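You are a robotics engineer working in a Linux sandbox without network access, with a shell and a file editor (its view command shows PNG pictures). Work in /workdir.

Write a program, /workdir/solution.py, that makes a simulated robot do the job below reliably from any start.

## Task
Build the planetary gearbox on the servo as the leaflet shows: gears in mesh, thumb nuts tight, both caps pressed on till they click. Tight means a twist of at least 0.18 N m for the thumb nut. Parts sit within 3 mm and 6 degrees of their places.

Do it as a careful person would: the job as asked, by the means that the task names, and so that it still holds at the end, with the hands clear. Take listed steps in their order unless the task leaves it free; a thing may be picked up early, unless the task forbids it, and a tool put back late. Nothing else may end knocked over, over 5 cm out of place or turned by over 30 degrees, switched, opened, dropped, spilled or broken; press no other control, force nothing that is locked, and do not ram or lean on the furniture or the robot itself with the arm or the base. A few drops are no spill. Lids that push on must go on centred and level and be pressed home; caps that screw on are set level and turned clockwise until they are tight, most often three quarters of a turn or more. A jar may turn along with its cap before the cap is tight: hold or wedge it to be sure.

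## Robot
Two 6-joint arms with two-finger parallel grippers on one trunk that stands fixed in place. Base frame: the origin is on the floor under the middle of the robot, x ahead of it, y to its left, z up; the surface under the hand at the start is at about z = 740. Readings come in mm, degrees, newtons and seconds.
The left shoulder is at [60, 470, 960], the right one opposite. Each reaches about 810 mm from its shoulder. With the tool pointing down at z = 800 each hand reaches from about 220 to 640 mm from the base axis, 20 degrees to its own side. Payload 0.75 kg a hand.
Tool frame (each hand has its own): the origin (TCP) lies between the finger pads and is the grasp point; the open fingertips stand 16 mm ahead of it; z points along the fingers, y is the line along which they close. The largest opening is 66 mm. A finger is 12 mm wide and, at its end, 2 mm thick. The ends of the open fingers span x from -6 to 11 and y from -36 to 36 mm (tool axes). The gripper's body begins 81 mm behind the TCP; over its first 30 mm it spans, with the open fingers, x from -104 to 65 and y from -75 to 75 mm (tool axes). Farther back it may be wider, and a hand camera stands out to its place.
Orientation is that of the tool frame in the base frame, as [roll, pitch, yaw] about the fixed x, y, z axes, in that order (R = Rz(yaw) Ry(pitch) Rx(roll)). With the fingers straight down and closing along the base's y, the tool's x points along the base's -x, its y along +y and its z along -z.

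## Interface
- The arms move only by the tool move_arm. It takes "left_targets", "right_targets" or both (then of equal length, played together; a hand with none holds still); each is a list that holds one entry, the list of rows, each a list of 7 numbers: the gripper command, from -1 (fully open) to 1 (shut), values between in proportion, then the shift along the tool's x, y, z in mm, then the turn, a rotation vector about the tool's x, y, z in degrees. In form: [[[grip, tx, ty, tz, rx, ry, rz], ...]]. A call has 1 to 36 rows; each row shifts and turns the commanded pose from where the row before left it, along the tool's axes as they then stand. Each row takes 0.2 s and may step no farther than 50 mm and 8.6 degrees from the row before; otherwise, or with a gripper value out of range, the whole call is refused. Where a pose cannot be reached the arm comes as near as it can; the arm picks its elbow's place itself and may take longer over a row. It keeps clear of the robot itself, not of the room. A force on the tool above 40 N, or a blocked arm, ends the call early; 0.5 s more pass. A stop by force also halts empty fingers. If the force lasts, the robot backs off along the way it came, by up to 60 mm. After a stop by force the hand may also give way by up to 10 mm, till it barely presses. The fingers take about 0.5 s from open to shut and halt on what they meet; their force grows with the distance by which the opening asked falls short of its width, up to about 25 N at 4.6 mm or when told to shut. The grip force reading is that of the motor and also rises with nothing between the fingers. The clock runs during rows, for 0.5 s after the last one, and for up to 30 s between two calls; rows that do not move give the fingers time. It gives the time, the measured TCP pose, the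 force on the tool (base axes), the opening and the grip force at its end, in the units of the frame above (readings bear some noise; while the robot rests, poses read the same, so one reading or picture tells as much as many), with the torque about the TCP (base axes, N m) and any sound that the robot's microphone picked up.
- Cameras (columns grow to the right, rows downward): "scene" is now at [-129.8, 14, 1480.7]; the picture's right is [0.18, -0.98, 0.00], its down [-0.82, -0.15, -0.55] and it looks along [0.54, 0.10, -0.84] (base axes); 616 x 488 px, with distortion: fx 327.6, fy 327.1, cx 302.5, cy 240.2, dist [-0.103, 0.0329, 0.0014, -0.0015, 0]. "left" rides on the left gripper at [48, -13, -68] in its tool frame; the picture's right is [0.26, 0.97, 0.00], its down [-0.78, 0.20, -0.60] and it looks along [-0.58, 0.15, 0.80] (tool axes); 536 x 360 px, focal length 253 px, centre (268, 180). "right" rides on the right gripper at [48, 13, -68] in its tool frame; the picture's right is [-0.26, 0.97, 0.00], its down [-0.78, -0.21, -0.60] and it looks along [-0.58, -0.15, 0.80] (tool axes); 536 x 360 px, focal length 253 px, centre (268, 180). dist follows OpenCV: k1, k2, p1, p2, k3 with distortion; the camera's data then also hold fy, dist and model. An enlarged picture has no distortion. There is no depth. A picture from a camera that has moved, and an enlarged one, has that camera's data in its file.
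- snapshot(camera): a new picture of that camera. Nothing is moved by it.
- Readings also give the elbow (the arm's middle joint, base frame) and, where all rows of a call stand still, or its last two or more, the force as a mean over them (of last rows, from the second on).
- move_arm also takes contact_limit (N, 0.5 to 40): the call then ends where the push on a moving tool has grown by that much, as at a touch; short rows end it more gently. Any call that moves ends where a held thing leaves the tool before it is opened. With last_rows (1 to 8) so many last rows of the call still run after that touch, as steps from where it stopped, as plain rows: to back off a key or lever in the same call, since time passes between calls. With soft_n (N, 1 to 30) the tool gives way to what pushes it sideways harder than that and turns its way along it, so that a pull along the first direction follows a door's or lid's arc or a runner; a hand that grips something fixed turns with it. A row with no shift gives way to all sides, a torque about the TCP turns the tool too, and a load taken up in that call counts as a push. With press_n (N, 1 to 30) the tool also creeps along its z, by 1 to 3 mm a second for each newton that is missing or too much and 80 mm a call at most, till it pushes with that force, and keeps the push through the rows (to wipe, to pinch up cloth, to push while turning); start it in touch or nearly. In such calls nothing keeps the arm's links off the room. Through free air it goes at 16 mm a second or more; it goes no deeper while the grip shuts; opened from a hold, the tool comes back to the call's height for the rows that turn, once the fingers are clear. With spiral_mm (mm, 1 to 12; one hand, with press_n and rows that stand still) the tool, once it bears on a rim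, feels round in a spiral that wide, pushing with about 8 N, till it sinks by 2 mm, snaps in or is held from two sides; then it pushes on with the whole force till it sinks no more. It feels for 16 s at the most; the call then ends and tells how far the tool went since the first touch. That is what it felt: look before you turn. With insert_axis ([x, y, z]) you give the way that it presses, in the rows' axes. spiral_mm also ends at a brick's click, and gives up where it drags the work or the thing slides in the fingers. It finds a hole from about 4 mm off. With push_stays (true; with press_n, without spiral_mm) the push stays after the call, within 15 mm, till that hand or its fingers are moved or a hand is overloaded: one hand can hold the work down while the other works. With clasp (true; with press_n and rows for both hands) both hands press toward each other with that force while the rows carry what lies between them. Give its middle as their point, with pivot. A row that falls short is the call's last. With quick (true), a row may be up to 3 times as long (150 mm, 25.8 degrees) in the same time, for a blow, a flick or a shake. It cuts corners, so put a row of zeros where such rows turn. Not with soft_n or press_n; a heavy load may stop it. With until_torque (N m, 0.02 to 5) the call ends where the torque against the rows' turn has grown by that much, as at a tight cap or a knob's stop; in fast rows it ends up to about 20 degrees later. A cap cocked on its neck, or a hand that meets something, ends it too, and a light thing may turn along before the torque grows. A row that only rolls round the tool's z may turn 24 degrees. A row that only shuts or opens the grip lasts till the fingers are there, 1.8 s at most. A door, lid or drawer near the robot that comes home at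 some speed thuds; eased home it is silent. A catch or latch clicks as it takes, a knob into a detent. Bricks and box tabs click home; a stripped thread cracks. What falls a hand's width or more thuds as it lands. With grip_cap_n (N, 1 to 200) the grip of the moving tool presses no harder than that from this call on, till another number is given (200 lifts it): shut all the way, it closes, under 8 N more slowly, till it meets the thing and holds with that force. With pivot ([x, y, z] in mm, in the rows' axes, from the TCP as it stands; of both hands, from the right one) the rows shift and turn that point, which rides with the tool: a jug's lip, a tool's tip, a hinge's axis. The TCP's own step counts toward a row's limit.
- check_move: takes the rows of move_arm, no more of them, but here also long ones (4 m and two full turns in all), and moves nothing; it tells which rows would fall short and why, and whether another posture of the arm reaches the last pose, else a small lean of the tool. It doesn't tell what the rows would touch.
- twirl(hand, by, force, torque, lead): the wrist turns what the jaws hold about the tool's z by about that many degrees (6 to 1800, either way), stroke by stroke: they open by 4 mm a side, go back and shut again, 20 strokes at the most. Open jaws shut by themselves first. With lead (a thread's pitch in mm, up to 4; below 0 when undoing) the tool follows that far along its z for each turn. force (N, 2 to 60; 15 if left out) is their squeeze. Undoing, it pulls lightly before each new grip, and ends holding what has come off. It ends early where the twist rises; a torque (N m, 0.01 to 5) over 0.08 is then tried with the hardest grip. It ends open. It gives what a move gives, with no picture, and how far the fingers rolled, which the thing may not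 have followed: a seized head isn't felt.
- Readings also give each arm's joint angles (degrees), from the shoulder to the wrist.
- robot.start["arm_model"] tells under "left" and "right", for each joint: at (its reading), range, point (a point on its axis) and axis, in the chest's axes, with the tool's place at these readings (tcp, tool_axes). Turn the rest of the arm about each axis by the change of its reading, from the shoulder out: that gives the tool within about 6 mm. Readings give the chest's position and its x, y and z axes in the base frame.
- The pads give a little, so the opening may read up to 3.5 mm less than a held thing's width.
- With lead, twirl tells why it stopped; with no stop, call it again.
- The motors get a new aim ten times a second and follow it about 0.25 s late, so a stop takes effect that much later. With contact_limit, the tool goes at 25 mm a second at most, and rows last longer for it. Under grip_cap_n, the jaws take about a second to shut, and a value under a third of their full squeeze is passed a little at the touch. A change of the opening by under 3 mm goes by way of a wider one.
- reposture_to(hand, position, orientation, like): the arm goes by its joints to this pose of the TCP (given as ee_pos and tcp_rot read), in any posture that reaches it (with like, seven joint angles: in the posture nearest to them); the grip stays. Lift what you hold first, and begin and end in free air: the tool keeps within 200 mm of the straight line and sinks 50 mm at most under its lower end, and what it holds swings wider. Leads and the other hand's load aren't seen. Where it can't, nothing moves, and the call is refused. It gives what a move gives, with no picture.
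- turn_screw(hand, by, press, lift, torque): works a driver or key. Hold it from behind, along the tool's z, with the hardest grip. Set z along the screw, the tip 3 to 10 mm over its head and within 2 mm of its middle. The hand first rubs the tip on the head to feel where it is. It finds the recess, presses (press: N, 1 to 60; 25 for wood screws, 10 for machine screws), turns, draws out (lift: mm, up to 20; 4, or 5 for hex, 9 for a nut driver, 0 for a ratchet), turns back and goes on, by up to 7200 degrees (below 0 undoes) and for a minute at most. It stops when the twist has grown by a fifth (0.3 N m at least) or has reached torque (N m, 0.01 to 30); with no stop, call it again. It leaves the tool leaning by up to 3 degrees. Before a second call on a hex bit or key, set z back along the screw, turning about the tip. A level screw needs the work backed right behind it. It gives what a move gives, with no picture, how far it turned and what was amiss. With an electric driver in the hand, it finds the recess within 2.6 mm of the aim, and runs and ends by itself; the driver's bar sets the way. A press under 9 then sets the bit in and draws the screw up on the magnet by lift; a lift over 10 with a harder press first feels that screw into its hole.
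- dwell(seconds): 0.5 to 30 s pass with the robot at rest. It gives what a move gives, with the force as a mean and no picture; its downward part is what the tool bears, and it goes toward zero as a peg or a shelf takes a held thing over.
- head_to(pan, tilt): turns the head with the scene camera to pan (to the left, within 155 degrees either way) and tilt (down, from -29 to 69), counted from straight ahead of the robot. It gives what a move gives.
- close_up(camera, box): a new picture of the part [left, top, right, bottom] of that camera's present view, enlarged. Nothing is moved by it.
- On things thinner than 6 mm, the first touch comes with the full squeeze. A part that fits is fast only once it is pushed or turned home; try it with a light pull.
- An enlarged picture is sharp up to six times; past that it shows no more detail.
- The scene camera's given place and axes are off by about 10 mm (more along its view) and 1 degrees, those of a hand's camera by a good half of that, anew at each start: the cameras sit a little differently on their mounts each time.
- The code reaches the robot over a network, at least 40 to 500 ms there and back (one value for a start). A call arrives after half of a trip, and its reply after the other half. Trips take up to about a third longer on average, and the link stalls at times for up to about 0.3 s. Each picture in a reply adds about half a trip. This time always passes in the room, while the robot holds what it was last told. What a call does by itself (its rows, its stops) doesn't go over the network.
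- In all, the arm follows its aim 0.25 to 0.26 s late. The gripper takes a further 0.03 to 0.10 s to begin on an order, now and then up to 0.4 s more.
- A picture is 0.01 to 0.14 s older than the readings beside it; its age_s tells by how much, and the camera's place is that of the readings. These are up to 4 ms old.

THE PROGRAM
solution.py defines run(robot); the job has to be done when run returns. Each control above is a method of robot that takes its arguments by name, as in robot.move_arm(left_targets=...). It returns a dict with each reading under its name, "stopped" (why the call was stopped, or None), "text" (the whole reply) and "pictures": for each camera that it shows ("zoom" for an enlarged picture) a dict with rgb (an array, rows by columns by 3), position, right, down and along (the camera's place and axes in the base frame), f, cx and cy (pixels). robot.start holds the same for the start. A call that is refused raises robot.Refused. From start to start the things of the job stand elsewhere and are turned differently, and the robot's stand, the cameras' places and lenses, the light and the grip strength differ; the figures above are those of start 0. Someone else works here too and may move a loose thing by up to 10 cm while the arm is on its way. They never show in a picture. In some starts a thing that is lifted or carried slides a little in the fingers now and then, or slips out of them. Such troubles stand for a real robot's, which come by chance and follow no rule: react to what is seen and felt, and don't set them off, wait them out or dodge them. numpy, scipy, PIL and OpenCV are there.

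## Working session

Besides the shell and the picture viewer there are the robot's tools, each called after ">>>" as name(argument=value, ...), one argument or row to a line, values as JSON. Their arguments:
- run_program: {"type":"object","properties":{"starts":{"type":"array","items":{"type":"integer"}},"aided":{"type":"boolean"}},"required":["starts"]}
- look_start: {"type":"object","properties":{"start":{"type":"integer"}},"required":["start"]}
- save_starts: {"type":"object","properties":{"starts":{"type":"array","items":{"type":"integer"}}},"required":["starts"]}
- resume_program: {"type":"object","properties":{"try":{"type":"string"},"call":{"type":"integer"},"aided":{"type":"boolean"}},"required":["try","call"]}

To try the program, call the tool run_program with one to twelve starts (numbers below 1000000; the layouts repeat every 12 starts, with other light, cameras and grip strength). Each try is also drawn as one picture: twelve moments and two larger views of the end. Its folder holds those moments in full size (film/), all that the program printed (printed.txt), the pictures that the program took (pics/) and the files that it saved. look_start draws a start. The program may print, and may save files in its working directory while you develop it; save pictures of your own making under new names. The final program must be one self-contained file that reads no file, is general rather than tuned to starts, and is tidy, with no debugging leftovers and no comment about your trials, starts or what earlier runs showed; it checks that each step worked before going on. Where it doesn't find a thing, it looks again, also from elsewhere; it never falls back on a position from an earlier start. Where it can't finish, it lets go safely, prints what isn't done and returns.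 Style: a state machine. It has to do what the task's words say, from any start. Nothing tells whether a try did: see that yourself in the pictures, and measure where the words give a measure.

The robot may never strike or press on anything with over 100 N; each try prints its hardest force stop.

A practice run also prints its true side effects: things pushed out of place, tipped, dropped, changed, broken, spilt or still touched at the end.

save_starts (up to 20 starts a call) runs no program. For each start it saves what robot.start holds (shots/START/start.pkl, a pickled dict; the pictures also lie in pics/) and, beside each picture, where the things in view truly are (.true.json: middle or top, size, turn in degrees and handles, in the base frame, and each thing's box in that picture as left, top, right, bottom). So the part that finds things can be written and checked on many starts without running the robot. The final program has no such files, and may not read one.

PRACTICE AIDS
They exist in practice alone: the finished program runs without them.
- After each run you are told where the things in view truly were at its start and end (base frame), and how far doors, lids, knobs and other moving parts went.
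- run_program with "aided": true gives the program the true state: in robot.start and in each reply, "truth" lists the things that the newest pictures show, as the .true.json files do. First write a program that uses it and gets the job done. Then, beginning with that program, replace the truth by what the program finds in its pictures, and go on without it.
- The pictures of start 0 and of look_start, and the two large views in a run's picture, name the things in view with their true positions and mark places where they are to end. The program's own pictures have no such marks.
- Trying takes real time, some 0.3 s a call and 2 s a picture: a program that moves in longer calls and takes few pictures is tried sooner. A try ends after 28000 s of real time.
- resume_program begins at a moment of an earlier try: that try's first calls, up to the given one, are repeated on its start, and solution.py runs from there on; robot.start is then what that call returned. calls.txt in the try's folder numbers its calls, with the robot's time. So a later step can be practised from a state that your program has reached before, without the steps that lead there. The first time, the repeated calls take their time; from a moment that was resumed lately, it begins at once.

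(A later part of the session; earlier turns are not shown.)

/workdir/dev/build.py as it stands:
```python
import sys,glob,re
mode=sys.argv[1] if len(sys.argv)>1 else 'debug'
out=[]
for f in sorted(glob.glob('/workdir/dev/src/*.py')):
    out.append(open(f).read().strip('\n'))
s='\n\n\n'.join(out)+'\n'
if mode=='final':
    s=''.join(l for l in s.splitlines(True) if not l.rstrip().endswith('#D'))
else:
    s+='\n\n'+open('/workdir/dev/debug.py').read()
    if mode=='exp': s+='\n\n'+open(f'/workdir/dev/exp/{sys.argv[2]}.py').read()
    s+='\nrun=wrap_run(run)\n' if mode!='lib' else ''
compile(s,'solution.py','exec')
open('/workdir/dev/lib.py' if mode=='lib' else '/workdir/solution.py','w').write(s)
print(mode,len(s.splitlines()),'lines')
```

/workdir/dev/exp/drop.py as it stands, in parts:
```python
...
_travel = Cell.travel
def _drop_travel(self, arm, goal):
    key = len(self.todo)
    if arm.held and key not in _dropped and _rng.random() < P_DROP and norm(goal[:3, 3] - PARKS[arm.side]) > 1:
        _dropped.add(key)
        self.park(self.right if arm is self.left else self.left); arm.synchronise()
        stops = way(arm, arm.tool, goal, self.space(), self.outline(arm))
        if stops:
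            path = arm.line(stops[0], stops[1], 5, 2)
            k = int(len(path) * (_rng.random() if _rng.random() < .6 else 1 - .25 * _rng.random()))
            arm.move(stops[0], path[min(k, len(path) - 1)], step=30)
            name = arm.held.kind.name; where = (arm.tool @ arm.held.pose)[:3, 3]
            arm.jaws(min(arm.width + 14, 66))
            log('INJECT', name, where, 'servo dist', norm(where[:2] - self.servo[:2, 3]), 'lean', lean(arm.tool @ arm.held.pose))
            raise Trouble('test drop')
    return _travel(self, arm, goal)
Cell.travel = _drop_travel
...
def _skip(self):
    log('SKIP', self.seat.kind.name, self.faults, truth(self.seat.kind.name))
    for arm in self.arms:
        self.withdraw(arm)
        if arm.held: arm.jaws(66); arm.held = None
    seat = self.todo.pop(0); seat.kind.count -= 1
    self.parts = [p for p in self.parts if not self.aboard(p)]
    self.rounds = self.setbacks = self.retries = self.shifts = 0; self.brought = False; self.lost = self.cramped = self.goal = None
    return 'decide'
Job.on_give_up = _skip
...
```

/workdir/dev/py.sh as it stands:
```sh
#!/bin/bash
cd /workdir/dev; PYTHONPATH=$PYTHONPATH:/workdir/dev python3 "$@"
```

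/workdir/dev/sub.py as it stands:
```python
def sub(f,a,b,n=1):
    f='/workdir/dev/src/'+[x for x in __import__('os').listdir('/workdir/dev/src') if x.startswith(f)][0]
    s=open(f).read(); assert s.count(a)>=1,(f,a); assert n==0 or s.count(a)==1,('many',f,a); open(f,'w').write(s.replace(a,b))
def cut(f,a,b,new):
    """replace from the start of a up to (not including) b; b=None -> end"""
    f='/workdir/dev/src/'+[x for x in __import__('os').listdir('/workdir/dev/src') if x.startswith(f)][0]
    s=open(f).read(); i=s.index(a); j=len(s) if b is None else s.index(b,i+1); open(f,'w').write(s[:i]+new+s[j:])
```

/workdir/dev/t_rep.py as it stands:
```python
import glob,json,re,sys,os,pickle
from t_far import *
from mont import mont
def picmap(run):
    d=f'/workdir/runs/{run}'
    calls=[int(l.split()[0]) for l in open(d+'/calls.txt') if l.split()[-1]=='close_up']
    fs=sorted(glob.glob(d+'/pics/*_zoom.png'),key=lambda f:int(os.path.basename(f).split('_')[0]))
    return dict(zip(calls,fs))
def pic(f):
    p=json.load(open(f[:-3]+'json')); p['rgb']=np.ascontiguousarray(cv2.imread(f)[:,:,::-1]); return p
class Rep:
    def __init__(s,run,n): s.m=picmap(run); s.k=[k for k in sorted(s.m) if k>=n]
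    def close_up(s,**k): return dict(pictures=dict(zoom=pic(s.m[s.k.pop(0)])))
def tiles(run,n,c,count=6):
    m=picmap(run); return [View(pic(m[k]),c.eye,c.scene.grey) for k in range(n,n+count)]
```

```bash
cd /workdir/dev; cat > /tmp/e.py <<'EOF'
from sub import *
sub('90','self.rounds = self.setbacks = self.retries = self.shifts = 0\n        self.brought, self.lost = False, None','self.rounds = self.setbacks = self.retries = self.shifts = self.twist = 0\n        self.brought, self.lost = False, None')
EOF
./py.sh /tmp/e.py
sed -i 's/def _drop_travel(self, arm, goal):/def _drop_travel(self, arm, goal, space=None):/; s/return _travel(self, arm, goal)/return _travel(self, arm, goal, space)/; s/if not self.aboard(p)\]/if not p.aboard]/' exp/drop.py
python3 build.py debug; cp -r src /tmp/src_028; python3 t_lying.py 2>&1 | tail -30
```

```text
debug 2290 lines
027_start115/dbg/0786 thumb nu None lean 1 score 0.68 edge 0.68 like 1.00 0.9s
027_start115/dbg/0923 thumb nu 51 lean 50 score 0.65 edge 0.72 like 0.82 1.0s
027_start115/dbg/0926 thumb nu 51 lean 50 score 0.60 edge 0.72 like 0.71 1.0s
027_start119/dbg/0298 planet g 23 lean 24 score 0.59 edge 0.68 like 0.75 1.1s
027_start119/dbg/0301 planet g 23 lean 22 score 0.64 edge 0.65 like 0.95 1.2s
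027_start119/dbg/1013 thumb nu None lean 1 score 0.72 edge 0.73 like 1.00 0.1s
027_start121/dbg/0266 flanged  98 lean 98 score 0.78 edge 0.77 like 1.00 0.8s
027_start121/dbg/0269 spacer s None lean 84 score 0.07 edge 0.43 like 0.03 0.5s
027_start121/dbg/0287 flanged  98 lean 100 score 0.74 edge 0.69 like 1.00 0.8s
027_start121/dbg/0290 flanged  98 lean 99 score 0.71 edge 0.69 like 1.00 0.8s
027_start121/dbg/0633 spacer s 90 lean 92 score 0.79 edge 0.69 like 0.98 0.5s
027_start121/dbg/0638 spacer s 90 lean 91 score 0.74 edge 0.76 like 0.72 0.6s
027_start121/dbg/0686 thumb nu None lean 1 score 0.00 edge 0.74 like 0.00 0.9s
027_start121/dbg/0709 thumb nu None lean 1 score 0.72 edge 0.72 like 1.00 0.1s
027_start121/dbg/0749 thumb nu None lean 1 score 0.75 edge 0.75 like 1.00 0.1s
027_start130/dbg/0934 thumb nu None lean 1 score 0.72 edge 0.72 like 1.00 0.4s
027_start130/dbg/0950 thumb nu None lean 26 score 0.56 edge 0.62 like 0.82 0.8s
027_start130/dbg/0953 thumb nu None lean 1 score 0.49 edge 0.65 like 0.57 0.9s
027_start130/dbg/0956 thumb nu None lean 25 score 0.65 edge 0.66 like 0.94 0.9s
027_start130/dbg/0982 thumb nu None lean 1 score 0.52 edge 0.61 like 0.75 0.9s
027_start130/dbg/0985 thumb nu None lean 1 score 0.55 edge 0.61 like 0.82 0.8s
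027_start130/dbg/1011 thumb nu None lean 1 score 0.52 edge 0.61 like 0.75 1.0s
027_start130/dbg/1014 thumb nu None lean 1 score 0.57 edge 0.62 like 0.84 1.0s
027_start130/dbg/1030 thumb nu None lean 0 score 0.63 edge 0.69 like 0.83 0.9s
027_start130/dbg/1033 thumb nu None lean 1 score 0.53 edge 0.60 like 0.80 0.8s
027_start130/dbg/1058 thumb nu None lean 0 score 0.59 edge 0.67 like 0.82 0.9s
027_start130/dbg/1061 thumb nu None lean 1 score 0.58 edge 0.64 like 0.83 0.9s
027_start130/dbg/1086 thumb nu None lean 1 score 0.52 edge 0.60 like 0.77 0.8s
027_start130/dbg/1111 thumb nu None lean 1 score 0.53 edge 0.60 like 0.78 0.9s
027_start130/dbg/1116 thumb nu None lean 1 score 0.69 edge 0.74 like 0.87 1.0s
```

>>> run_program(
  starts=[140,141,142,143,144,145,146,147,148,149,150,151],
  aided=true,
)

```text
start 140: the program ran to its end; ended at 1534 s after 863 calls; force stops 0; side effects: none; picture: runs/028_start140/film.png
truly, at the start (base frame, mm): gearbox servo middle [540.0, 120.0, 794.0], turned -90.0 degrees; ring gear middle [608.0, 288.0, 758.0], turned -90.0 degrees; flanged bush middle [429.0, -38.0, 760.0], turned -156.0 degrees; planet gear middle [319.0, 307.0, 751.0], turned 124.0 degrees; flanged bush middle [285.0, 154.0, 751.0], turned -152.0 degrees; planet gear middle [695.0, 447.0, 751.0], turned -100.0 degrees; flanged bush middle [387.0, 289.0, 751.0], turned -107.0 degrees; planet gear middle [632.0, 433.0, 760.0], turned 108.0 degrees; sun gear middle [429.0, 105.0, 764.0], turned 122.0 degrees; spacer sleeve middle [387.0, 215.0, 755.0], turned 5.0 degrees; spacer sleeve middle [647.0, 125.0, 764.0], turned 48.0 degrees; spacer sleeve middle [376.0, -25.0, 755.0], turned 54.0 degrees; gearbox cover middle [595.0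, -67.0, 760.0], turned -90.0 degrees; magnet cap middle [575.0, 397.0, 756.0], turned -64.0 degrees; thumb nut middle [432.0, 43.0, 756.0], turned 102.0 degrees; thumb nut middle [347.0, 103.0, 747.0], turned -115.0 degrees
truly, at the end (base frame, mm): gearbox servo middle [513.0, 131.0, 794.0], turned -99.0 degrees; ring gear middle [512.0, 130.0, 802.0], turned -88.0 degrees; flanged bush middle [542.0, 126.0, 808.0], turned -92.0 degrees; planet gear middle [503.0, 159.0, 809.0], turned -107.0 degrees; flanged bush middle [502.0, 159.0, 808.0], turned 13.0 degrees; planet gear middle [542.0, 127.0, 809.0], turned -2.0 degrees; flanged bush middle [494.0, 107.0, 808.0], turned 165.0 degrees; planet gear middle [493.0, 108.0, 809.0], turned -105.0 degrees; sun gear middle [512.0, 130.0, 813.0], turned -143.0 degrees; spacer sleeve middle [450.0, 140.0, 808.0], turned 7.0 degrees; spacer sleeve middle [552.0, 181.0, 808.0], turned -48.0 degrees; spacer sleeve middle [536.0, 71.0, 808.0], turned -140.0 degrees; gearbox cover middle [513.0, 131.0, 834.0], turned 21.0 degrees; magnet cap middle [513.0, 131.0, 836.0], turned -66.0 degrees; thumb nut middle [536.0, 71.0, 834.0], turned -123.0 degrees; thumb nut middle [449.0, 140.0, 834.0], turned -30.0 degrees

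start 141: the program ran to its end; ended at 1930 s after 904 calls; force stops 0; side effects: none; picture: runs/028_start141/film.png
truly, at the start (base frame, mm): gearbox servo middle [540.0, 120.0, 794.0], turned -90.0 degrees; ring gear middle [590.0, 295.0, 758.0], turned -179.0 degrees; flanged bush middle [413.0, 207.0, 760.0], turned -13.0 degrees; planet gear middle [666.0, 424.0, 760.0], turned -166.0 degrees; flanged bush middle [345.0, 212.0, 751.0], turned -106.0 degrees; planet gear middle [559.0, 433.0, 760.0], turned -1.0 degrees; flanged bush middle [650.0, 163.0, 760.0], turned 122.0 degrees; planet gear middle [405.0, 445.0, 757.0], turned -91.0 degrees; sun gear middle [311.0, 277.0, 755.0], turned 99.0 degrees; spacer sleeve middle [391.0, -199.0, 755.0], turned 137.0 degrees; spacer sleeve middle [677.0, 91.0, 764.0], turned 166.0 degrees; spacer sleeve middle [391.0, 5.0, 755.0], turned 15.0 degrees; gearbox cover middle [595.0, -67.0, 760.0], turned -90.0 degrees; magnet cap middle [470.0, 281.0, 756.0], turned -21.0 degrees; thumb nut middle [330.0, 91.0, 747.0], turned -180.0 degrees; thumb nut middle [358.0, -47.0, 747.0], turned 116.0 degrees
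truly, at the end (base frame, mm): gearbox servo middle [525.0, 143.0, 794.0], turned -89.0 degrees; ring gear middle [525.0, 143.0, 802.0], turned -163.0 degrees; flanged bush middle [555.0, 144.0, 808.0], turned -58.0 degrees; planet gear middle [511.0, 117.0, 809.0], turned 32.0 degrees; flanged bush middle [510.0, 169.0, 808.0], turned 26.0 degrees; planet gear middle [555.0, 144.0, 809.0], turned -88.0 degrees; flanged bush middle [511.0, 117.0, 808.0], turned 32.0 degrees; planet gear middle [510.0, 168.0, 809.0], turned -28.0 degrees; sun gear middle [525.0, 143.0, 813.0], turned 76.0 degrees; spacer sleeve middle [558.0, 88.0, 808.0], turned 90.0 degrees; spacer sleeve middle [462.0, 142.0, 808.0], turned 100.0 degrees; spacer sleeve middle [557.0, 199.0, 808.0], turned -50.0 degrees; gearbox cover middle [526.0, 143.0, 834.0], turned 151.0 degrees; magnet cap middle [525.0, 143.0, 836.0], turned 14.0 degrees; thumb nut middle [557.0, 199.0, 834.0], turned -20.0 degrees; thumb nut middle [558.0, 88.0, 834.0], turned -97.0 degrees

start 142: the program ran to its end; ended at 1715 s after 934 calls; force stops 0; side effects: none; picture: runs/028_start142/film.png
truly, at the start (base frame, mm): gearbox servo middle [540.0, 120.0, 794.0], turned -90.0 degrees; ring gear middle [608.0, 288.0, 758.0], turned -90.0 degrees; flanged bush middle [426.0, 418.0, 760.0], turned -123.0 degrees; planet gear middle [741.0, 426.0, 751.0], turned -98.0 degrees; flanged bush middle [469.0, -39.0, 760.0], turned 48.0 degrees; planet gear middle [421.0, 266.0, 760.0], turned 146.0 degrees; flanged bush middle [668.0, 111.0, 760.0], turned 67.0 degrees; planet gear middle [651.0, 198.0, 760.0], turned 153.0 degrees; sun gear middle [653.0, 392.0, 764.0], turned 40.0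 degrees; spacer sleeve middle [424.0, -110.0, 764.0], turned 74.0 degrees; spacer sleeve middle [407.0, 86.0, 764.0], turned 87.0 degrees; spacer sleeve middle [312.0, -1.0, 755.0], turned -133.0 degrees; gearbox cover middle [595.0, -67.0, 760.0], turned -90.0 degrees; magnet cap middle [432.0, 319.0, 756.0], turned -43.0 degrees; thumb nut middle [348.0, 45.0, 747.0], turned 136.0 degrees; thumb nut middle [422.0, 193.0, 756.0], turned 137.0 degrees
truly, at the end (base frame, mm): gearbox servo middle [523.0, 138.0, 794.0], turned -93.0 degrees; ring gear middle [523.0, 137.0, 802.0], turned -86.0 degrees; flanged bush middle [553.0, 136.0, 808.0], turned -119.0 degrees; planet gear middle [509.0, 164.0, 809.0], turned 31.0 degrees; flanged bush middle [509.0, 164.0, 808.0], turned -119.0 degrees; planet gear middle [553.0, 136.0, 809.0], turned 150.0 degrees; flanged bush middle [507.0, 113.0, 808.0], turned 29.0 degrees; planet gear middle [507.0, 113.0, 809.0], turned 61.0 degrees; sun gear middle [523.0, 138.0, 813.0], turned -140.0 degrees; spacer sleeve middle [552.0, 80.0, 808.0], turned -93.0 degrees; spacer sleeve middle [459.0, 142.0, 808.0], turned 15.0 degrees; spacer sleeve middle [558.0, 191.0, 808.0], turned 164.0 degrees; gearbox cover middle [523.0, 138.0, 834.0], turned 147.0 degrees; magnet cap middle [523.0, 138.0, 836.0], turned -107.0 degrees; thumb nut middle [558.0, 191.0, 834.0], turned -62.0 degrees; thumb nut middle [459.0, 141.0, 834.0], turned 166.0 degrees

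start 143: the program ran to its end; ended at 1863 s after 1057 calls; force stops 0; side effects: none; picture: runs/028_start143/film.png
truly, at the start (base frame, mm): gearbox servo middle [540.0, 120.0, 794.0], turned -90.0 degrees; ring gear middle [608.0, 288.0, 758.0], turned -90.0 degrees; flanged bush middle [533.0, 6.0, 760.0], turned 17.0 degrees; planet gear middle [292.0, 244.0, 751.0], turned 129.0 degrees; flanged bush middle [355.0, 286.0, 751.0], turned -116.0 degrees; planet gear middle [498.0, 444.0, 757.0], turned -113.0 degrees; flanged bush middle [456.0, 298.0, 760.0], turned -49.0 degrees; planet gear middle [770.0, 369.0, 751.0], turned 89.0 degrees; sun gear middle [661.0, 137.0, 764.0], turned 79.0 degrees; spacer sleeve middle [370.0, -27.0, 755.0], turned -71.0 degrees; spacer sleeve middle [409.0, 185.0, 764.0], turned -11.0 degrees; spacer sleeve middle [366.0, 96.0, 755.0], turned 148.0 degrees; gearbox cover middle [607.0, -144.0, 760.0], turned 175.0 degrees; magnet cap middle [652.0, 208.0, 756.0], turned 45.0 degrees; thumb nut middle [481.0, -186.0, 756.0], turned 146.0 degrees; thumb nut middle [426.0, 90.0, 756.0], turned 144.0 degrees
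truly, at the end (base frame, mm): gearbox servo middle [509.0, 116.0, 794.0], turned -94.0 degrees; ring gear middle [508.0, 116.0, 802.0], turned -92.0 degrees; flanged bush middle [491.0, 91.0, 808.0], turned -43.0 degrees; planet gear middle [538.0, 114.0, 809.0], turned 170.0 degrees; flanged bush middle [538.0, 114.0, 808.0], turned -87.0 degrees; planet gear middle [495.0, 143.0, 809.0], turned -70.0 degrees; flanged bush middle [495.0, 143.0, 808.0], turned 156.0 degrees; planet gear middle [491.0, 91.0, 809.0], turned -103.0 degrees; sun gear middle [508.0, 116.0, 813.0], turned 77.0 degrees; spacer sleeve middle [536.0, 59.0, 808.0], turned 103.0 degrees; spacer sleeve middle [445.0, 120.0, 808.0], turned 11.0 degrees; spacer sleeve middle [544.0, 169.0, 808.0], turned 74.0 degrees; gearbox cover middle [508.0, 116.0, 834.0], turned -94.0 degrees; magnet cap middle [509.0, 116.0, 836.0], turned 12.0 degrees; thumb nut middle [537.0, 59.0, 834.0], turned -60.0 degrees; thumb nut middle [445.0, 121.0, 834.0], turned 91.0 degrees

start 144: the program ran to its end; ended at 1407 s after 808 calls; force stops 0; side effects: none; picture: runs/028_start144/film.png
truly, at the start (base frame, mm): gearbox servo middle [540.0, 120.0, 794.0], turned -90.0 degrees; ring gear middle [594.0, 287.0, 758.0], turned -74.0 degrees; flanged bush middle [575.0, 384.0, 760.0], turned 61.0 degrees; planet gear middle [661.0, 434.0, 760.0], turned 39.0 degrees; flanged bush middle [401.0, 38.0, 760.0], turned 143.0 degrees; planet gear middle [503.0, 389.0, 760.0], turned -86.0 degrees; flanged bush middle [419.0, 191.0, 760.0], turned 179.0 degrees; planet gear middle [301.0, 177.0, 751.0], turned 35.0 degrees; sun gear middle [331.0, 268.0, 755.0], turned 149.0 degrees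; spacer sleeve middle [334.0, -185.0, 755.0], turned -152.0 degrees; spacer sleeve middle [324.0, 46.0, 755.0], turned 76.0 degrees; spacer sleeve middle [405.0, -172.0, 764.0], turned -119.0 degrees; gearbox cover middle [609.0, -134.0, 760.0], turned -93.0 degrees; magnet cap middle [354.0, 209.0, 747.0], turned -4.0 degrees; thumb nut middle [481.0, 308.0, 756.0], turned 139.0 degrees; thumb nut middle [348.0, -44.0, 747.0], turned 89.0 degrees
truly, at the end (base frame, mm): gearbox servo middle [527.0, 142.0, 794.0], turned -102.0 degrees; ring gear middle [527.0, 142.0, 802.0], turned -123.0 degrees; flanged bush middle [518.0, 170.0, 808.0], turned 153.0 degrees; planet gear middle [507.0, 120.0, 809.0], turned 28.0 degrees; flanged bush middle [556.0, 136.0, 808.0], turned -179.0 degrees; planet gear middle [556.0, 136.0, 809.0], turned -120.0 degrees; flanged bush middle [507.0, 120.0, 808.0], turned 5.0 degrees; planet gear middle [518.0, 170.0, 809.0], turned -179.0 degrees; sun gear middle [527.0, 142.0, 813.0], turned 112.0 degrees; spacer sleeve middle [465.0, 155.0, 808.0], turned -90.0 degrees; spacer sleeve middle [570.0, 189.0, 808.0], turned 2.0 degrees; spacer sleeve middle [546.0, 80.0, 808.0], turned 60.0 degrees; gearbox cover middle [527.0, 142.0, 834.0], turned 18.0 degrees; magnet cap middle [527.0, 142.0, 836.0], turned -85.0 degrees; thumb nut middle [464.0, 155.0, 834.0], turned -131.0 degrees; thumb nut middle [570.0, 189.0, 834.0], turned -108.0 degrees

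start 145: the program ran to its end; ended at 1667 s after 921 calls; force stops 0; side effects: none; picture: runs/028_start145/film.png
truly, at the start (base frame, mm): gearbox servo middle [550.0, 120.0, 794.0], turned -88.0 degrees; ring gear middle [613.0, 290.0, 758.0], turned -88.0 degrees; flanged bush middle [650.0, 62.0, 760.0], turned -20.0 degrees; planet gear middle [661.0, 121.0, 760.0], turned 75.0 degrees; flanged bush middle [521.0, 391.0, 760.0], turned -155.0 degrees; planet gear middle [524.0, 301.0, 760.0], turned 173.0 degrees; flanged bush middle [414.0, 167.0, 760.0], turned 44.0 degrees; planet gear middle [279.0, 234.0, 751.0], turned 69.0 degrees; sun gear middle [337.0, 65.0, 755.0], turned 112.0 degrees; spacer sleeve middle [499.0, -121.0, 764.0], turned -79.0 degrees; spacer sleeve middle [542.0, -188.0, 764.0], turned -125.0 degrees; spacer sleeve middle [268.0, 33.0, 755.0], turned -91.0 degrees; gearbox cover middle [610.0, -66.0, 760.0], turned -88.0 degrees; magnet cap middle [351.0, 438.0, 747.0], turned 27.0 degrees; thumb nut middle [415.0, 0.0, 756.0], turned -25.0 degrees; thumb nut middle [368.0, 244.0, 747.0], turned 134.0 degrees
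truly, at the end (base frame, mm): gearbox servo middle [514.0, 136.0, 794.0], turned -91.0 degrees; ring gear middle [515.0, 136.0, 802.0], turned -91.0 degrees; flanged bush middle [499.0, 110.0, 808.0], turned -69.0 degrees; planet gear middle [498.0, 111.0, 809.0], turned 21.0 degrees; flanged bush middle [544.0, 136.0, 808.0], turned -145.0 degrees; planet gear middle [499.0, 161.0, 809.0], turned 5.0 degrees; flanged bush middle [499.0, 162.0, 808.0], turned 95.0 degrees; planet gear middle [544.0, 137.0, 809.0], turned 125.0 degrees; sun gear middle [515.0, 136.0, 813.0], turned 165.0 degrees; spacer sleeve middle [546.0, 80.0, 808.0], turned 112.0 degrees; spacer sleeve middle [450.0, 136.0, 808.0], turned -38.0 degrees; spacer sleeve middle [547.0, 191.0, 808.0], turned -44.0 degrees; gearbox cover middle [514.0, 136.0, 834.0], turned 29.0 degrees; magnet cap middle [514.0, 136.0, 836.0], turned 36.0 degrees; thumb nut middle [450.0, 137.0, 834.0], turned 40.0 degrees; thumb nut middle [546.0, 80.0, 834.0], turned -145.0 degrees

start 146: the program ran to its end; ended at 1588 s after 892 calls; force stops 0; side effects: none; picture: runs/028_start146/film.png
truly, at the start (base frame, mm): gearbox servo middle [540.0, 120.0, 794.0], turned -90.0 degrees; ring gear middle [591.0, 311.0, 758.0], turned 89.0 degrees; flanged bush middle [484.0, 446.0, 751.0], turned -133.0 degrees; planet gear middle [585.0, 443.0, 757.0], turned -170.0 degrees; flanged bush middle [414.0, 353.0, 760.0], turned -137.0 degrees; planet gear middle [326.0, 362.0, 751.0], turned -137.0 degrees; flanged bush middle [271.0, 353.0, 751.0], turned -27.0 degrees; planet gear middle [483.0, 357.0, 760.0], turned 161.0 degrees; sun gear middle [386.0, 188.0, 760.0], turned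 74.0 degrees; spacer sleeve middle [474.0, -208.0, 755.0], turned 129.0 degrees; spacer sleeve middle [639.0, 88.0, 764.0], turned 75.0 degrees; spacer sleeve middle [320.0, -5.0, 755.0], turned 150.0 degrees; gearbox cover middle [595.0, -67.0, 760.0], turned -90.0 degrees; magnet cap middle [657.0, 215.0, 756.0], turned -179.0 degrees; thumb nut middle [298.0, 115.0, 747.0], turned -138.0 degrees; thumb nut middle [388.0, -243.0, 747.0], turned -36.0 degrees
truly, at the end (base frame, mm): gearbox servo middle [524.0, 136.0, 794.0], turned -87.0 degrees; ring gear middle [524.0, 135.0, 802.0], turned 103.0 degrees; flanged bush middle [509.0, 109.0, 808.0], turned 27.0 degrees; planet gear middle [509.0, 109.0, 809.0], turned 27.0 degrees; flanged bush middle [553.0, 137.0, 808.0], turned -125.0 degrees; planet gear middle [507.0, 160.0, 809.0], turned 11.0 degrees; flanged bush middle [507.0, 161.0, 808.0], turned 161.0 degrees; planet gear middle [553.0, 138.0, 809.0], turned 159.0 degrees; sun gear middle [524.0, 135.0, 813.0], turned -44.0 degrees; spacer sleeve middle [460.0, 133.0, 808.0], turned -136.0 degrees; spacer sleeve middle [558.0, 82.0, 808.0], turned -161.0 degrees; spacer sleeve middle [552.0, 192.0, 808.0], turned 93.0 degrees; gearbox cover middle [523.0, 135.0, 834.0], turned 152.0 degrees; magnet cap middle [524.0, 136.0, 836.0], turned 153.0 degrees; thumb nut middle [460.0, 133.0, 834.0], turned -96.0 degrees; thumb nut middle [558.0, 82.0, 834.0], turned 146.0 degrees

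start 147: the program ran to its end; ended at 1094 s after 590 calls; force stops 0; side effects: none; picture: runs/028_start147/film.png
truly, at the start (base frame, mm): gearbox servo middle [501.0, 115.0, 794.0], turned 8.0 degrees; ring gear middle [533.0, 299.0, 758.0], turned -131.0 degrees; flanged bush middle [284.0, 306.0, 751.0], turned 44.0 degrees; planet gear middle [607.0, 429.0, 760.0], turned -47.0 degrees; flanged bush middle [324.0, 143.0, 751.0], turned -53.0 degrees; planet gear middle [656.0, 160.0, 760.0], turned -117.0 degrees; flanged bush middle [407.0, 392.0, 760.0], turned 160.0 degrees; planet gear middle [757.0, 404.0, 751.0], turned 73.0 degrees; sun gear middle [422.0, 311.0, 764.0], turned 111.0 degrees; spacer sleeve middle [343.0, 306.0, 755.0], turned -160.0 degrees; spacer sleeve middle [617.0, 65.0, 764.0], turned -152.0 degrees; spacer sleeve middle [547.0, -172.0, 764.0], turned -32.0 degrees; gearbox cover middle [605.0, -64.0, 760.0], turned -8.0 degrees; magnet cap middle [510.0, 429.0, 756.0], turned 0.0 degrees; thumb nut middle [346.0, 235.0, 747.0], turned 28.0 degrees; thumb nut middle [605.0, -180.0, 756.0], turned -18.0 degrees
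truly, at the end (base frame, mm): gearbox servo middle [455.0, 160.0, 794.0], turned 18.0 degrees; ring gear middle [454.0, 161.0, 802.0], turned -129.0 degrees; flanged bush middle [484.0, 154.0, 808.0], turned 83.0 degrees; planet gear middle [446.0, 188.0, 809.0], turned -12.0 degrees; flanged bush middle [435.0, 138.0, 808.0], turned -164.0 degrees; planet gear middle [435.0, 139.0, 809.0], turned 129.0 degrees; flanged bush middle [445.0, 188.0, 808.0], turned -80.0 degrees; planet gear middle [853.0, 410.0, 751.0], turned 73.0 degrees; sun gear middle [422.0, 313.0, 764.0], turned 111.0 degrees; spacer sleeve middle [343.0, 306.0, 755.0], turned -160.0 degrees; spacer sleeve middle [618.0, 68.0, 764.0], turned -152.0 degrees; spacer sleeve middle [549.0, -170.0, 764.0], turned -32.0 degrees; gearbox cover middle [607.0, -61.0, 760.0], turned -7.0 degrees; magnet cap middle [510.0, 431.0, 756.0], turned 1.0 degrees; thumb nut middle [346.0, 235.0, 747.0], turned 28.0 degrees; thumb nut middle [607.0, -177.0, 756.0], turned -18.0 degrees
Not done: there is no clear way for the hand
Not done: a planet gear is not fitted
Not done: a sun gear is not fitted
Not done: a magnet cap is not fitted
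Not done: a spacer sleeve is not fitted
Not done: a spacer sleeve is not fitted
Not done: a spacer sleeve is not fitted
Not done: a cover is not fitted
Not done: a thumb nut is not fitted
Not done: a thumb nut is not fitted
Not done: a thumb nut is not fitted
Not done: a encoder cap is not fitted

start 148: the program ran to its end; ended at 1513 s after 888 calls; force stops 2, the hardest at 40 N; side effects: none; picture: runs/028_start148/film.png
truly, at the start (base frame, mm): gearbox servo middle [540.0, 120.0, 794.0], turned -90.0 degrees; ring gear middle [536.0, 368.0, 758.0], turned 152.0 degrees; flanged bush middle [320.0, 189.0, 751.0], turned -115.0 degrees; planet gear middle [412.0, 285.0, 760.0], turned -147.0 degrees; flanged bush middle [387.0, 60.0, 751.0], turned -160.0 degrees; planet gear middle [657.0, 116.0, 760.0], turned 73.0 degrees; flanged bush middle [347.0, 104.0, 751.0], turned 168.0 degrees; planet gear middle [730.0, 418.0, 751.0], turned 175.0 degrees; sun gear middle [272.0, 184.0, 755.0], turned 165.0 degrees; spacer sleeve middle [381.0, 228.0, 747.0], turned 97.0 degrees; spacer sleeve middle [307.0, -98.0, 755.0], turned 137.0 degrees; spacer sleeve middle [350.0, -173.0, 755.0], turned -140.0 degrees; gearbox cover middle [609.0, -51.0, 760.0], turned 92.0 degrees; magnet cap middle [421.0, 414.0, 756.0], turned 96.0 degrees; thumb nut middle [546.0, -172.0, 756.0], turned 94.0 degrees; thumb nut middle [298.0, 130.0, 747.0], turned 26.0 degrees
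truly, at the end (base frame, mm): gearbox servo middle [513.0, 146.0, 794.0], turned -88.0 degrees; ring gear middle [512.0, 146.0, 802.0], turned 161.0 degrees; flanged bush middle [543.0, 146.0, 808.0], turned -83.0 degrees; planet gear middle [543.0, 146.0, 809.0], turned -130.0 degrees; flanged bush middle [499.0, 119.0, 808.0], turned 34.0 degrees; planet gear middle [500.0, 119.0, 809.0], turned 34.0 degrees; flanged bush middle [497.0, 171.0, 808.0], turned -69.0 degrees; planet gear middle [498.0, 172.0, 809.0], turned -68.0 degrees; sun gear middle [513.0, 146.0, 813.0], turned -98.0 degrees; spacer sleeve middle [543.0, 201.0, 808.0], turned 5.0 degrees; spacer sleeve middle [449.0, 144.0, 808.0], turned -145.0 degrees; spacer sleeve middle [547.0, 91.0, 808.0], turned 57.0 degrees; gearbox cover middle [512.0, 145.0, 834.0], turned 151.0 degrees; magnet cap middle [513.0, 146.0, 836.0], turned 46.0 degrees; thumb nut middle [546.0, 91.0, 834.0], turned -113.0 degrees; thumb nut middle [543.0, 202.0, 834.0], turned 171.0 degrees

start 149: the program ran to its end; ended at 2038 s after 998 calls; force stops 0; side effects: none; picture: runs/028_start149/film.png
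truly, at the start (base frame, mm): gearbox servo middle [540.0, 120.0, 794.0], turned -90.0 degrees; ring gear middle [607.0, 300.0, 758.0], turned -170.0 degrees; flanged bush middle [639.0, 51.0, 760.0], turned -177.0 degrees; planet gear middle [481.0, 366.0, 760.0], turned 78.0 degrees; flanged bush middle [343.0, 30.0, 751.0], turned 141.0 degrees; planet gear middle [570.0, 397.0, 760.0], turned -90.0 degrees; flanged bush middle [318.0, 300.0, 751.0], turned 136.0 degrees; planet gear middle [461.0, 432.0, 760.0], turned 34.0 degrees; sun gear middle [668.0, 198.0, 764.0], turned 169.0 degrees; spacer sleeve middle [304.0, 58.0, 755.0], turned -135.0 degrees; spacer sleeve middle [308.0, 124.0, 755.0], turned 83.0 degrees; spacer sleeve middle [497.0, -48.0, 764.0], turned -120.0 degrees; gearbox cover middle [595.0, -67.0, 760.0], turned -90.0 degrees; magnet cap middle [332.0, 414.0, 747.0], turned -102.0 degrees; thumb nut middle [428.0, -34.0, 756.0], turned 173.0 degrees; thumb nut middle [346.0, 179.0, 747.0], turned -66.0 degrees
truly, at the end (base frame, mm): gearbox servo middle [522.0, 141.0, 794.0], turned -93.0 degrees; ring gear middle [522.0, 141.0, 802.0], turned 154.0 degrees; flanged bush middle [506.0, 116.0, 808.0], turned 132.0 degrees; planet gear middle [508.0, 167.0, 809.0], turned -147.0 degrees; flanged bush middle [552.0, 139.0, 808.0], turned -169.0 degrees; planet gear middle [551.0, 139.0, 809.0], turned -86.0 degrees; flanged bush middle [508.0, 167.0, 808.0], turned -73.0 degrees; planet gear middle [506.0, 116.0, 809.0], turned -178.0 degrees; sun gear middle [522.0, 141.0, 813.0], turned 127.0 degrees; spacer sleeve middle [557.0, 194.0, 808.0], turned 158.0 degrees; spacer sleeve middle [458.0, 144.0, 808.0], turned -115.0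 degrees; spacer sleeve middle [551.0, 84.0, 808.0], turned 68.0 degrees; gearbox cover middle [522.0, 141.0, 834.0], turned 27.0 degrees; thumb nut middle [551.0, 84.0, 834.0], turned -30.0 degrees; thumb nut middle [458.0, 144.0, 834.0], turned -36.0 degrees; thumb nut middle [557.0, 195.0, 834.0], turned 149.0 degrees

start 150: the program ran to its end; ended at 1497 s after 888 calls; force stops 0; side effects: none; picture: runs/028_start150/film.png
truly, at the start (base frame, mm): gearbox servo middle [530.0, 112.0, 794.0], turned -91.0 degrees; ring gear middle [600.0, 278.0, 758.0], turned -91.0 degrees; flanged bush middle [395.0, 443.0, 751.0], turned 104.0 degrees; planet gear middle [765.0, 431.0, 751.0], turned 128.0 degrees; flanged bush middle [274.0, -2.0, 751.0], turned -162.0 degrees; planet gear middle [438.0, 411.0, 760.0], turned -90.0 degrees; flanged bush middle [511.0, 353.0, 760.0], turned -15.0 degrees; planet gear middle [408.0, 187.0, 760.0], turned 18.0 degrees; sun gear middle [309.0, 174.0, 755.0], turned -167.0 degrees; spacer sleeve middle [420.0, -131.0, 764.0], turned -21.0 degrees; spacer sleeve middle [645.0, 145.0, 764.0], turned 128.0 degrees; spacer sleeve middle [653.0, 26.0, 764.0], turned -125.0 degrees; gearbox cover middle [575.0, -124.0, 760.0], turned 4.0 degrees; magnet cap middle [476.0, 366.0, 756.0], turned 16.0 degrees; thumb nut middle [311.0, -128.0, 747.0], turned -19.0 degrees; thumb nut middle [452.0, -2.0, 756.0], turned -114.0 degrees
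truly, at the end (base frame, mm): gearbox servo middle [521.0, 131.0, 794.0], turned -101.0 degrees; ring gear middle [521.0, 132.0, 802.0], turned -144.0 degrees; flanged bush middle [550.0, 126.0, 808.0], turned 55.0 degrees; planet gear middle [550.0, 125.0, 809.0], turned 176.0 degrees; flanged bush middle [511.0, 160.0, 808.0], turned 9.0 degrees; planet gear middle [511.0, 160.0, 809.0], turned -3.0 degrees; flanged bush middle [501.0, 109.0, 808.0], turned -144.0 degrees; planet gear middle [501.0, 109.0, 809.0], turned -34.0 degrees; sun gear middle [521.0, 132.0, 813.0], turned -124.0 degrees; spacer sleeve middle [459.0, 144.0, 808.0], turned 45.0 degrees; spacer sleeve middle [563.0, 179.0, 808.0], turned 31.0 degrees; spacer sleeve middle [542.0, 71.0, 808.0], turned 105.0 degrees; gearbox cover middle [520.0, 131.0, 834.0], turned 19.0 degrees; magnet cap middle [521.0, 131.0, 836.0], turned 19.0 degrees; thumb nut middle [541.0, 71.0, 834.0], turned 121.0 degrees; thumb nut middle [563.0, 179.0, 834.0], turned 48.0 degrees

start 151: the program ran to its end; ended at 1628 s after 928 calls; force stops 0; side effects: none; picture: runs/028_start151/film.png
truly, at the start (base frame, mm): gearbox servo middle [483.0, 138.0, 794.0], turned 90.0 degrees; ring gear middle [558.0, 296.0, 758.0], turned 173.0 degrees; planet gear middle [618.0, 414.0, 760.0], turned -46.0 degrees; flanged bush middle [676.0, 196.0, 760.0], turned 96.0 degrees; planet gear middle [682.0, 445.0, 756.0], turned 90.0 degrees; flanged bush middle [674.0, 61.0, 760.0], turned -57.0 degrees; planet gear middle [343.0, 207.0, 751.0], turned 16.0 degrees; sun gear middle [357.0, 281.0, 755.0], turned 53.0 degrees; spacer sleeve middle [476.0, 308.0, 764.0], turned -174.0 degrees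; spacer sleeve middle [444.0, -94.0, 764.0], turned -33.0 degrees; spacer sleeve middle [376.0, 1.0, 755.0], turned -12.0 degrees; gearbox cover middle [610.0, -73.0, 760.0], turned -90.0 degrees; magnet cap middle [296.0, 294.0, 747.0], turned -132.0 degrees; thumb nut middle [581.0, -207.0, 752.0], turned -174.0 degrees; thumb nut middle [323.0, -148.0, 747.0], turned 1.0 degrees; thumb nut middle [303.0, -4.0, 747.0], turned 101.0 degrees
truly, at the end (base frame, mm): gearbox servo middle [479.0, 137.0, 794.0], turned 85.0 degrees; ring gear middle [479.0, 136.0, 802.0], turned 96.0 degrees; flanged bush middle [449.0, 140.0, 808.0], turned -9.0 degrees; planet gear middle [449.0, 140.0, 809.0], turned 141.0 degrees; flanged bush middle [496.0, 161.0, 808.0], turned 126.0 degrees; planet gear middle [492.0, 110.0, 809.0], turned 33.0 degrees; flanged bush middle [492.0, 110.0, 808.0], turned -86.0 degrees; planet gear middle [495.0, 162.0, 809.0], turned 66.0 degrees; sun gear middle [479.0, 136.0, 813.0], turned 66.0 degrees; spacer sleeve middle [442.0, 85.0, 808.0], turned 3.0 degrees; spacer sleeve middle [543.0, 130.0, 808.0], turned -145.0 degrees; spacer sleeve middle [452.0, 194.0, 808.0], turned -20.0 degrees; gearbox cover middle [480.0, 136.0, 834.0], turned -36.0 degrees; thumb nut middle [543.0, 131.0, 834.0], turned 129.0 degrees; thumb nut middle [442.0, 84.0, 834.0], turned 68.0 degrees; thumb nut middle [452.0, 195.0, 834.0], turned -163.0 degrees
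```

```bash
cd /workdir/dev; cat ev.sh; W=150 ./ev.sh 028_start147
```

```text
#!/bin/bash
# ev.sh RUN : events of each start
for d in /workdir/runs/$1*; do echo "#### $d $(tail -1 $d/log.txt)"; grep "INJECT\|TROUBLE\|SKIP\|rethink\|hunt\|hindr\|left the tool\|stopped\|REFUSED\|Error\|== tow\|== press\|== retake" $d/log.txt | grep -v "torque" | sed 's/  */ /g' | awk '{$2=""; print}' | cut -c1-${W:-150}; done
#### /workdir/runs/028_start147  590 1093.5 real 1775 s, cpu 288 s
226  TROUBLE the fingers missed the planet gear
282  hindrances planet gear [852.35 408.14 748.35] [] False
282  TROUBLE the planet gear cannot be brought within reach
309  hunt 0.15 6.97 [482.43 149.43 797.55] 90.01 [('planet ge', [446.0, 188.0, 809.0], 0, -12.0), ('planet ge', [435.0, 139.0, 809.0], 0, 129.0), ('pl
313  hunt 0.14 2.35 [497.24 158.95 785.32] 128.02 [('planet ge', [446.0, 188.0, 809.0], 0, -12.0), ('planet ge', [435.0, 139.0, 809.0], 0, 129.0), ('p
323  TROUBLE there is no clear way for the hand
349  hunt 0.18 9.58 [482.22 148.89 795.38] 89.38 [('planet ge', [446.0, 188.0, 809.0], 0, -12.0), ('planet ge', [435.0, 139.0, 809.0], 0, 129.0), ('pl
353  hunt 0.15 5.08 [496.08 150.55 792.34] 93.55 [('planet ge', [446.0, 188.0, 809.0], 0, -12.0), ('planet ge', [435.0, 139.0, 809.0], 0, 129.0), ('pl
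356  hindrances planet gear [1944.2 -762.85 751.94] [] False
356  TROUBLE the planet gear cannot be brought within reach
382  hunt 0.15 2.83 [488.09 145.82 787.84] 177.77 [('planet ge', [446.0, 188.0, 809.0], 0, -12.0), ('planet ge', [435.0, 139.0, 809.0], 0, 129.0), ('p
386  hunt 0.10 2.92 [497.64 163.56 781.42] 70.83 [('planet ge', [446.0, 188.0, 809.0], 0, -12.0), ('planet ge', [435.0, 139.0, 809.0], 0, 129.0), ('pl
395  TROUBLE the planet gear is not where it was seen
422  hunt 0.15 7.26 [482.35 149.09 794.1 ] 87.67 [('planet ge', [446.0, 188.0, 809.0], 0, -12.0), ('planet ge', [435.0, 139.0, 809.0], 0, 129.0), ('pl
426  hunt 0.14 6.05 [492.13 151.62 794.78] 79.32 [('planet ge', [446.0, 188.0, 809.0], 0, -12.0), ('planet ge', [435.0, 139.0, 809.0], 0, 129.0), ('pl
429  hindrances planet gear [1960.58 -779.02 752.04] [] False
429  TROUBLE the planet gear cannot be brought within reach
455  hunt 0.20 12.01 [482.74 149.57 795.27] 88.45 [('planet ge', [446.0, 188.0, 809.0], 0, -12.0), ('planet ge', [435.0, 139.0, 809.0], 0, 129.0), ('p
459  hunt 0.13 2.45 [495.27 153.07 797.03] 119.79 [('planet ge', [446.0, 188.0, 809.0], 0, -12.0), ('planet ge', [435.0, 139.0, 809.0], 0, 129.0), ('p
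468  TROUBLE the planet gear is not where it was seen
494  hunt 0.14 4.10 [481.96 151.9 802.14] 87.96 [('planet ge', [446.0, 188.0, 809.0], 0, -12.0), ('planet ge', [435.0, 139.0, 809.0], 0, 129.0), ('pla
498  hunt 0.14 3.18 [501.49 154.08 784.06] 136.72 [('planet ge', [446.0, 188.0, 809.0], 0, -12.0), ('planet ge', [435.0, 139.0, 809.0], 0, 129.0), ('p
508  TROUBLE there is no clear way for the hand
533  hunt 0.17 8.76 [482.68 149.69 796.33] 87.78 [('planet ge', [446.0, 188.0, 809.0], 0, -12.0), ('planet ge', [435.0, 139.0, 809.0], 0, 129.0), ('pl
537  hunt 0.12 2.97 [499.75 153.56 788.4 ] 141.75 [('planet ge', [446.0, 188.0, 809.0], 0, -12.0), ('planet ge', [435.0, 139.0, 809.0], 0, 129.0), ('p
547  TROUBLE there is no clear way for the hand
572  hunt 0.17 8.78 [482.48 149.06 795.66] 88.74 [('planet ge', [446.0, 188.0, 809.0], 0, -12.0), ('planet ge', [435.0, 139.0, 809.0], 0, 129.0), ('pl
576  hunt 0.12 2.17 [493.01 152.33 802.01] 121.76 [('planet ge', [446.0, 188.0, 809.0], 0, -12.0), ('planet ge', [435.0, 139.0, 809.0], 0, 129.0), ('p
586  TROUBLE there is no clear way for the hand
```

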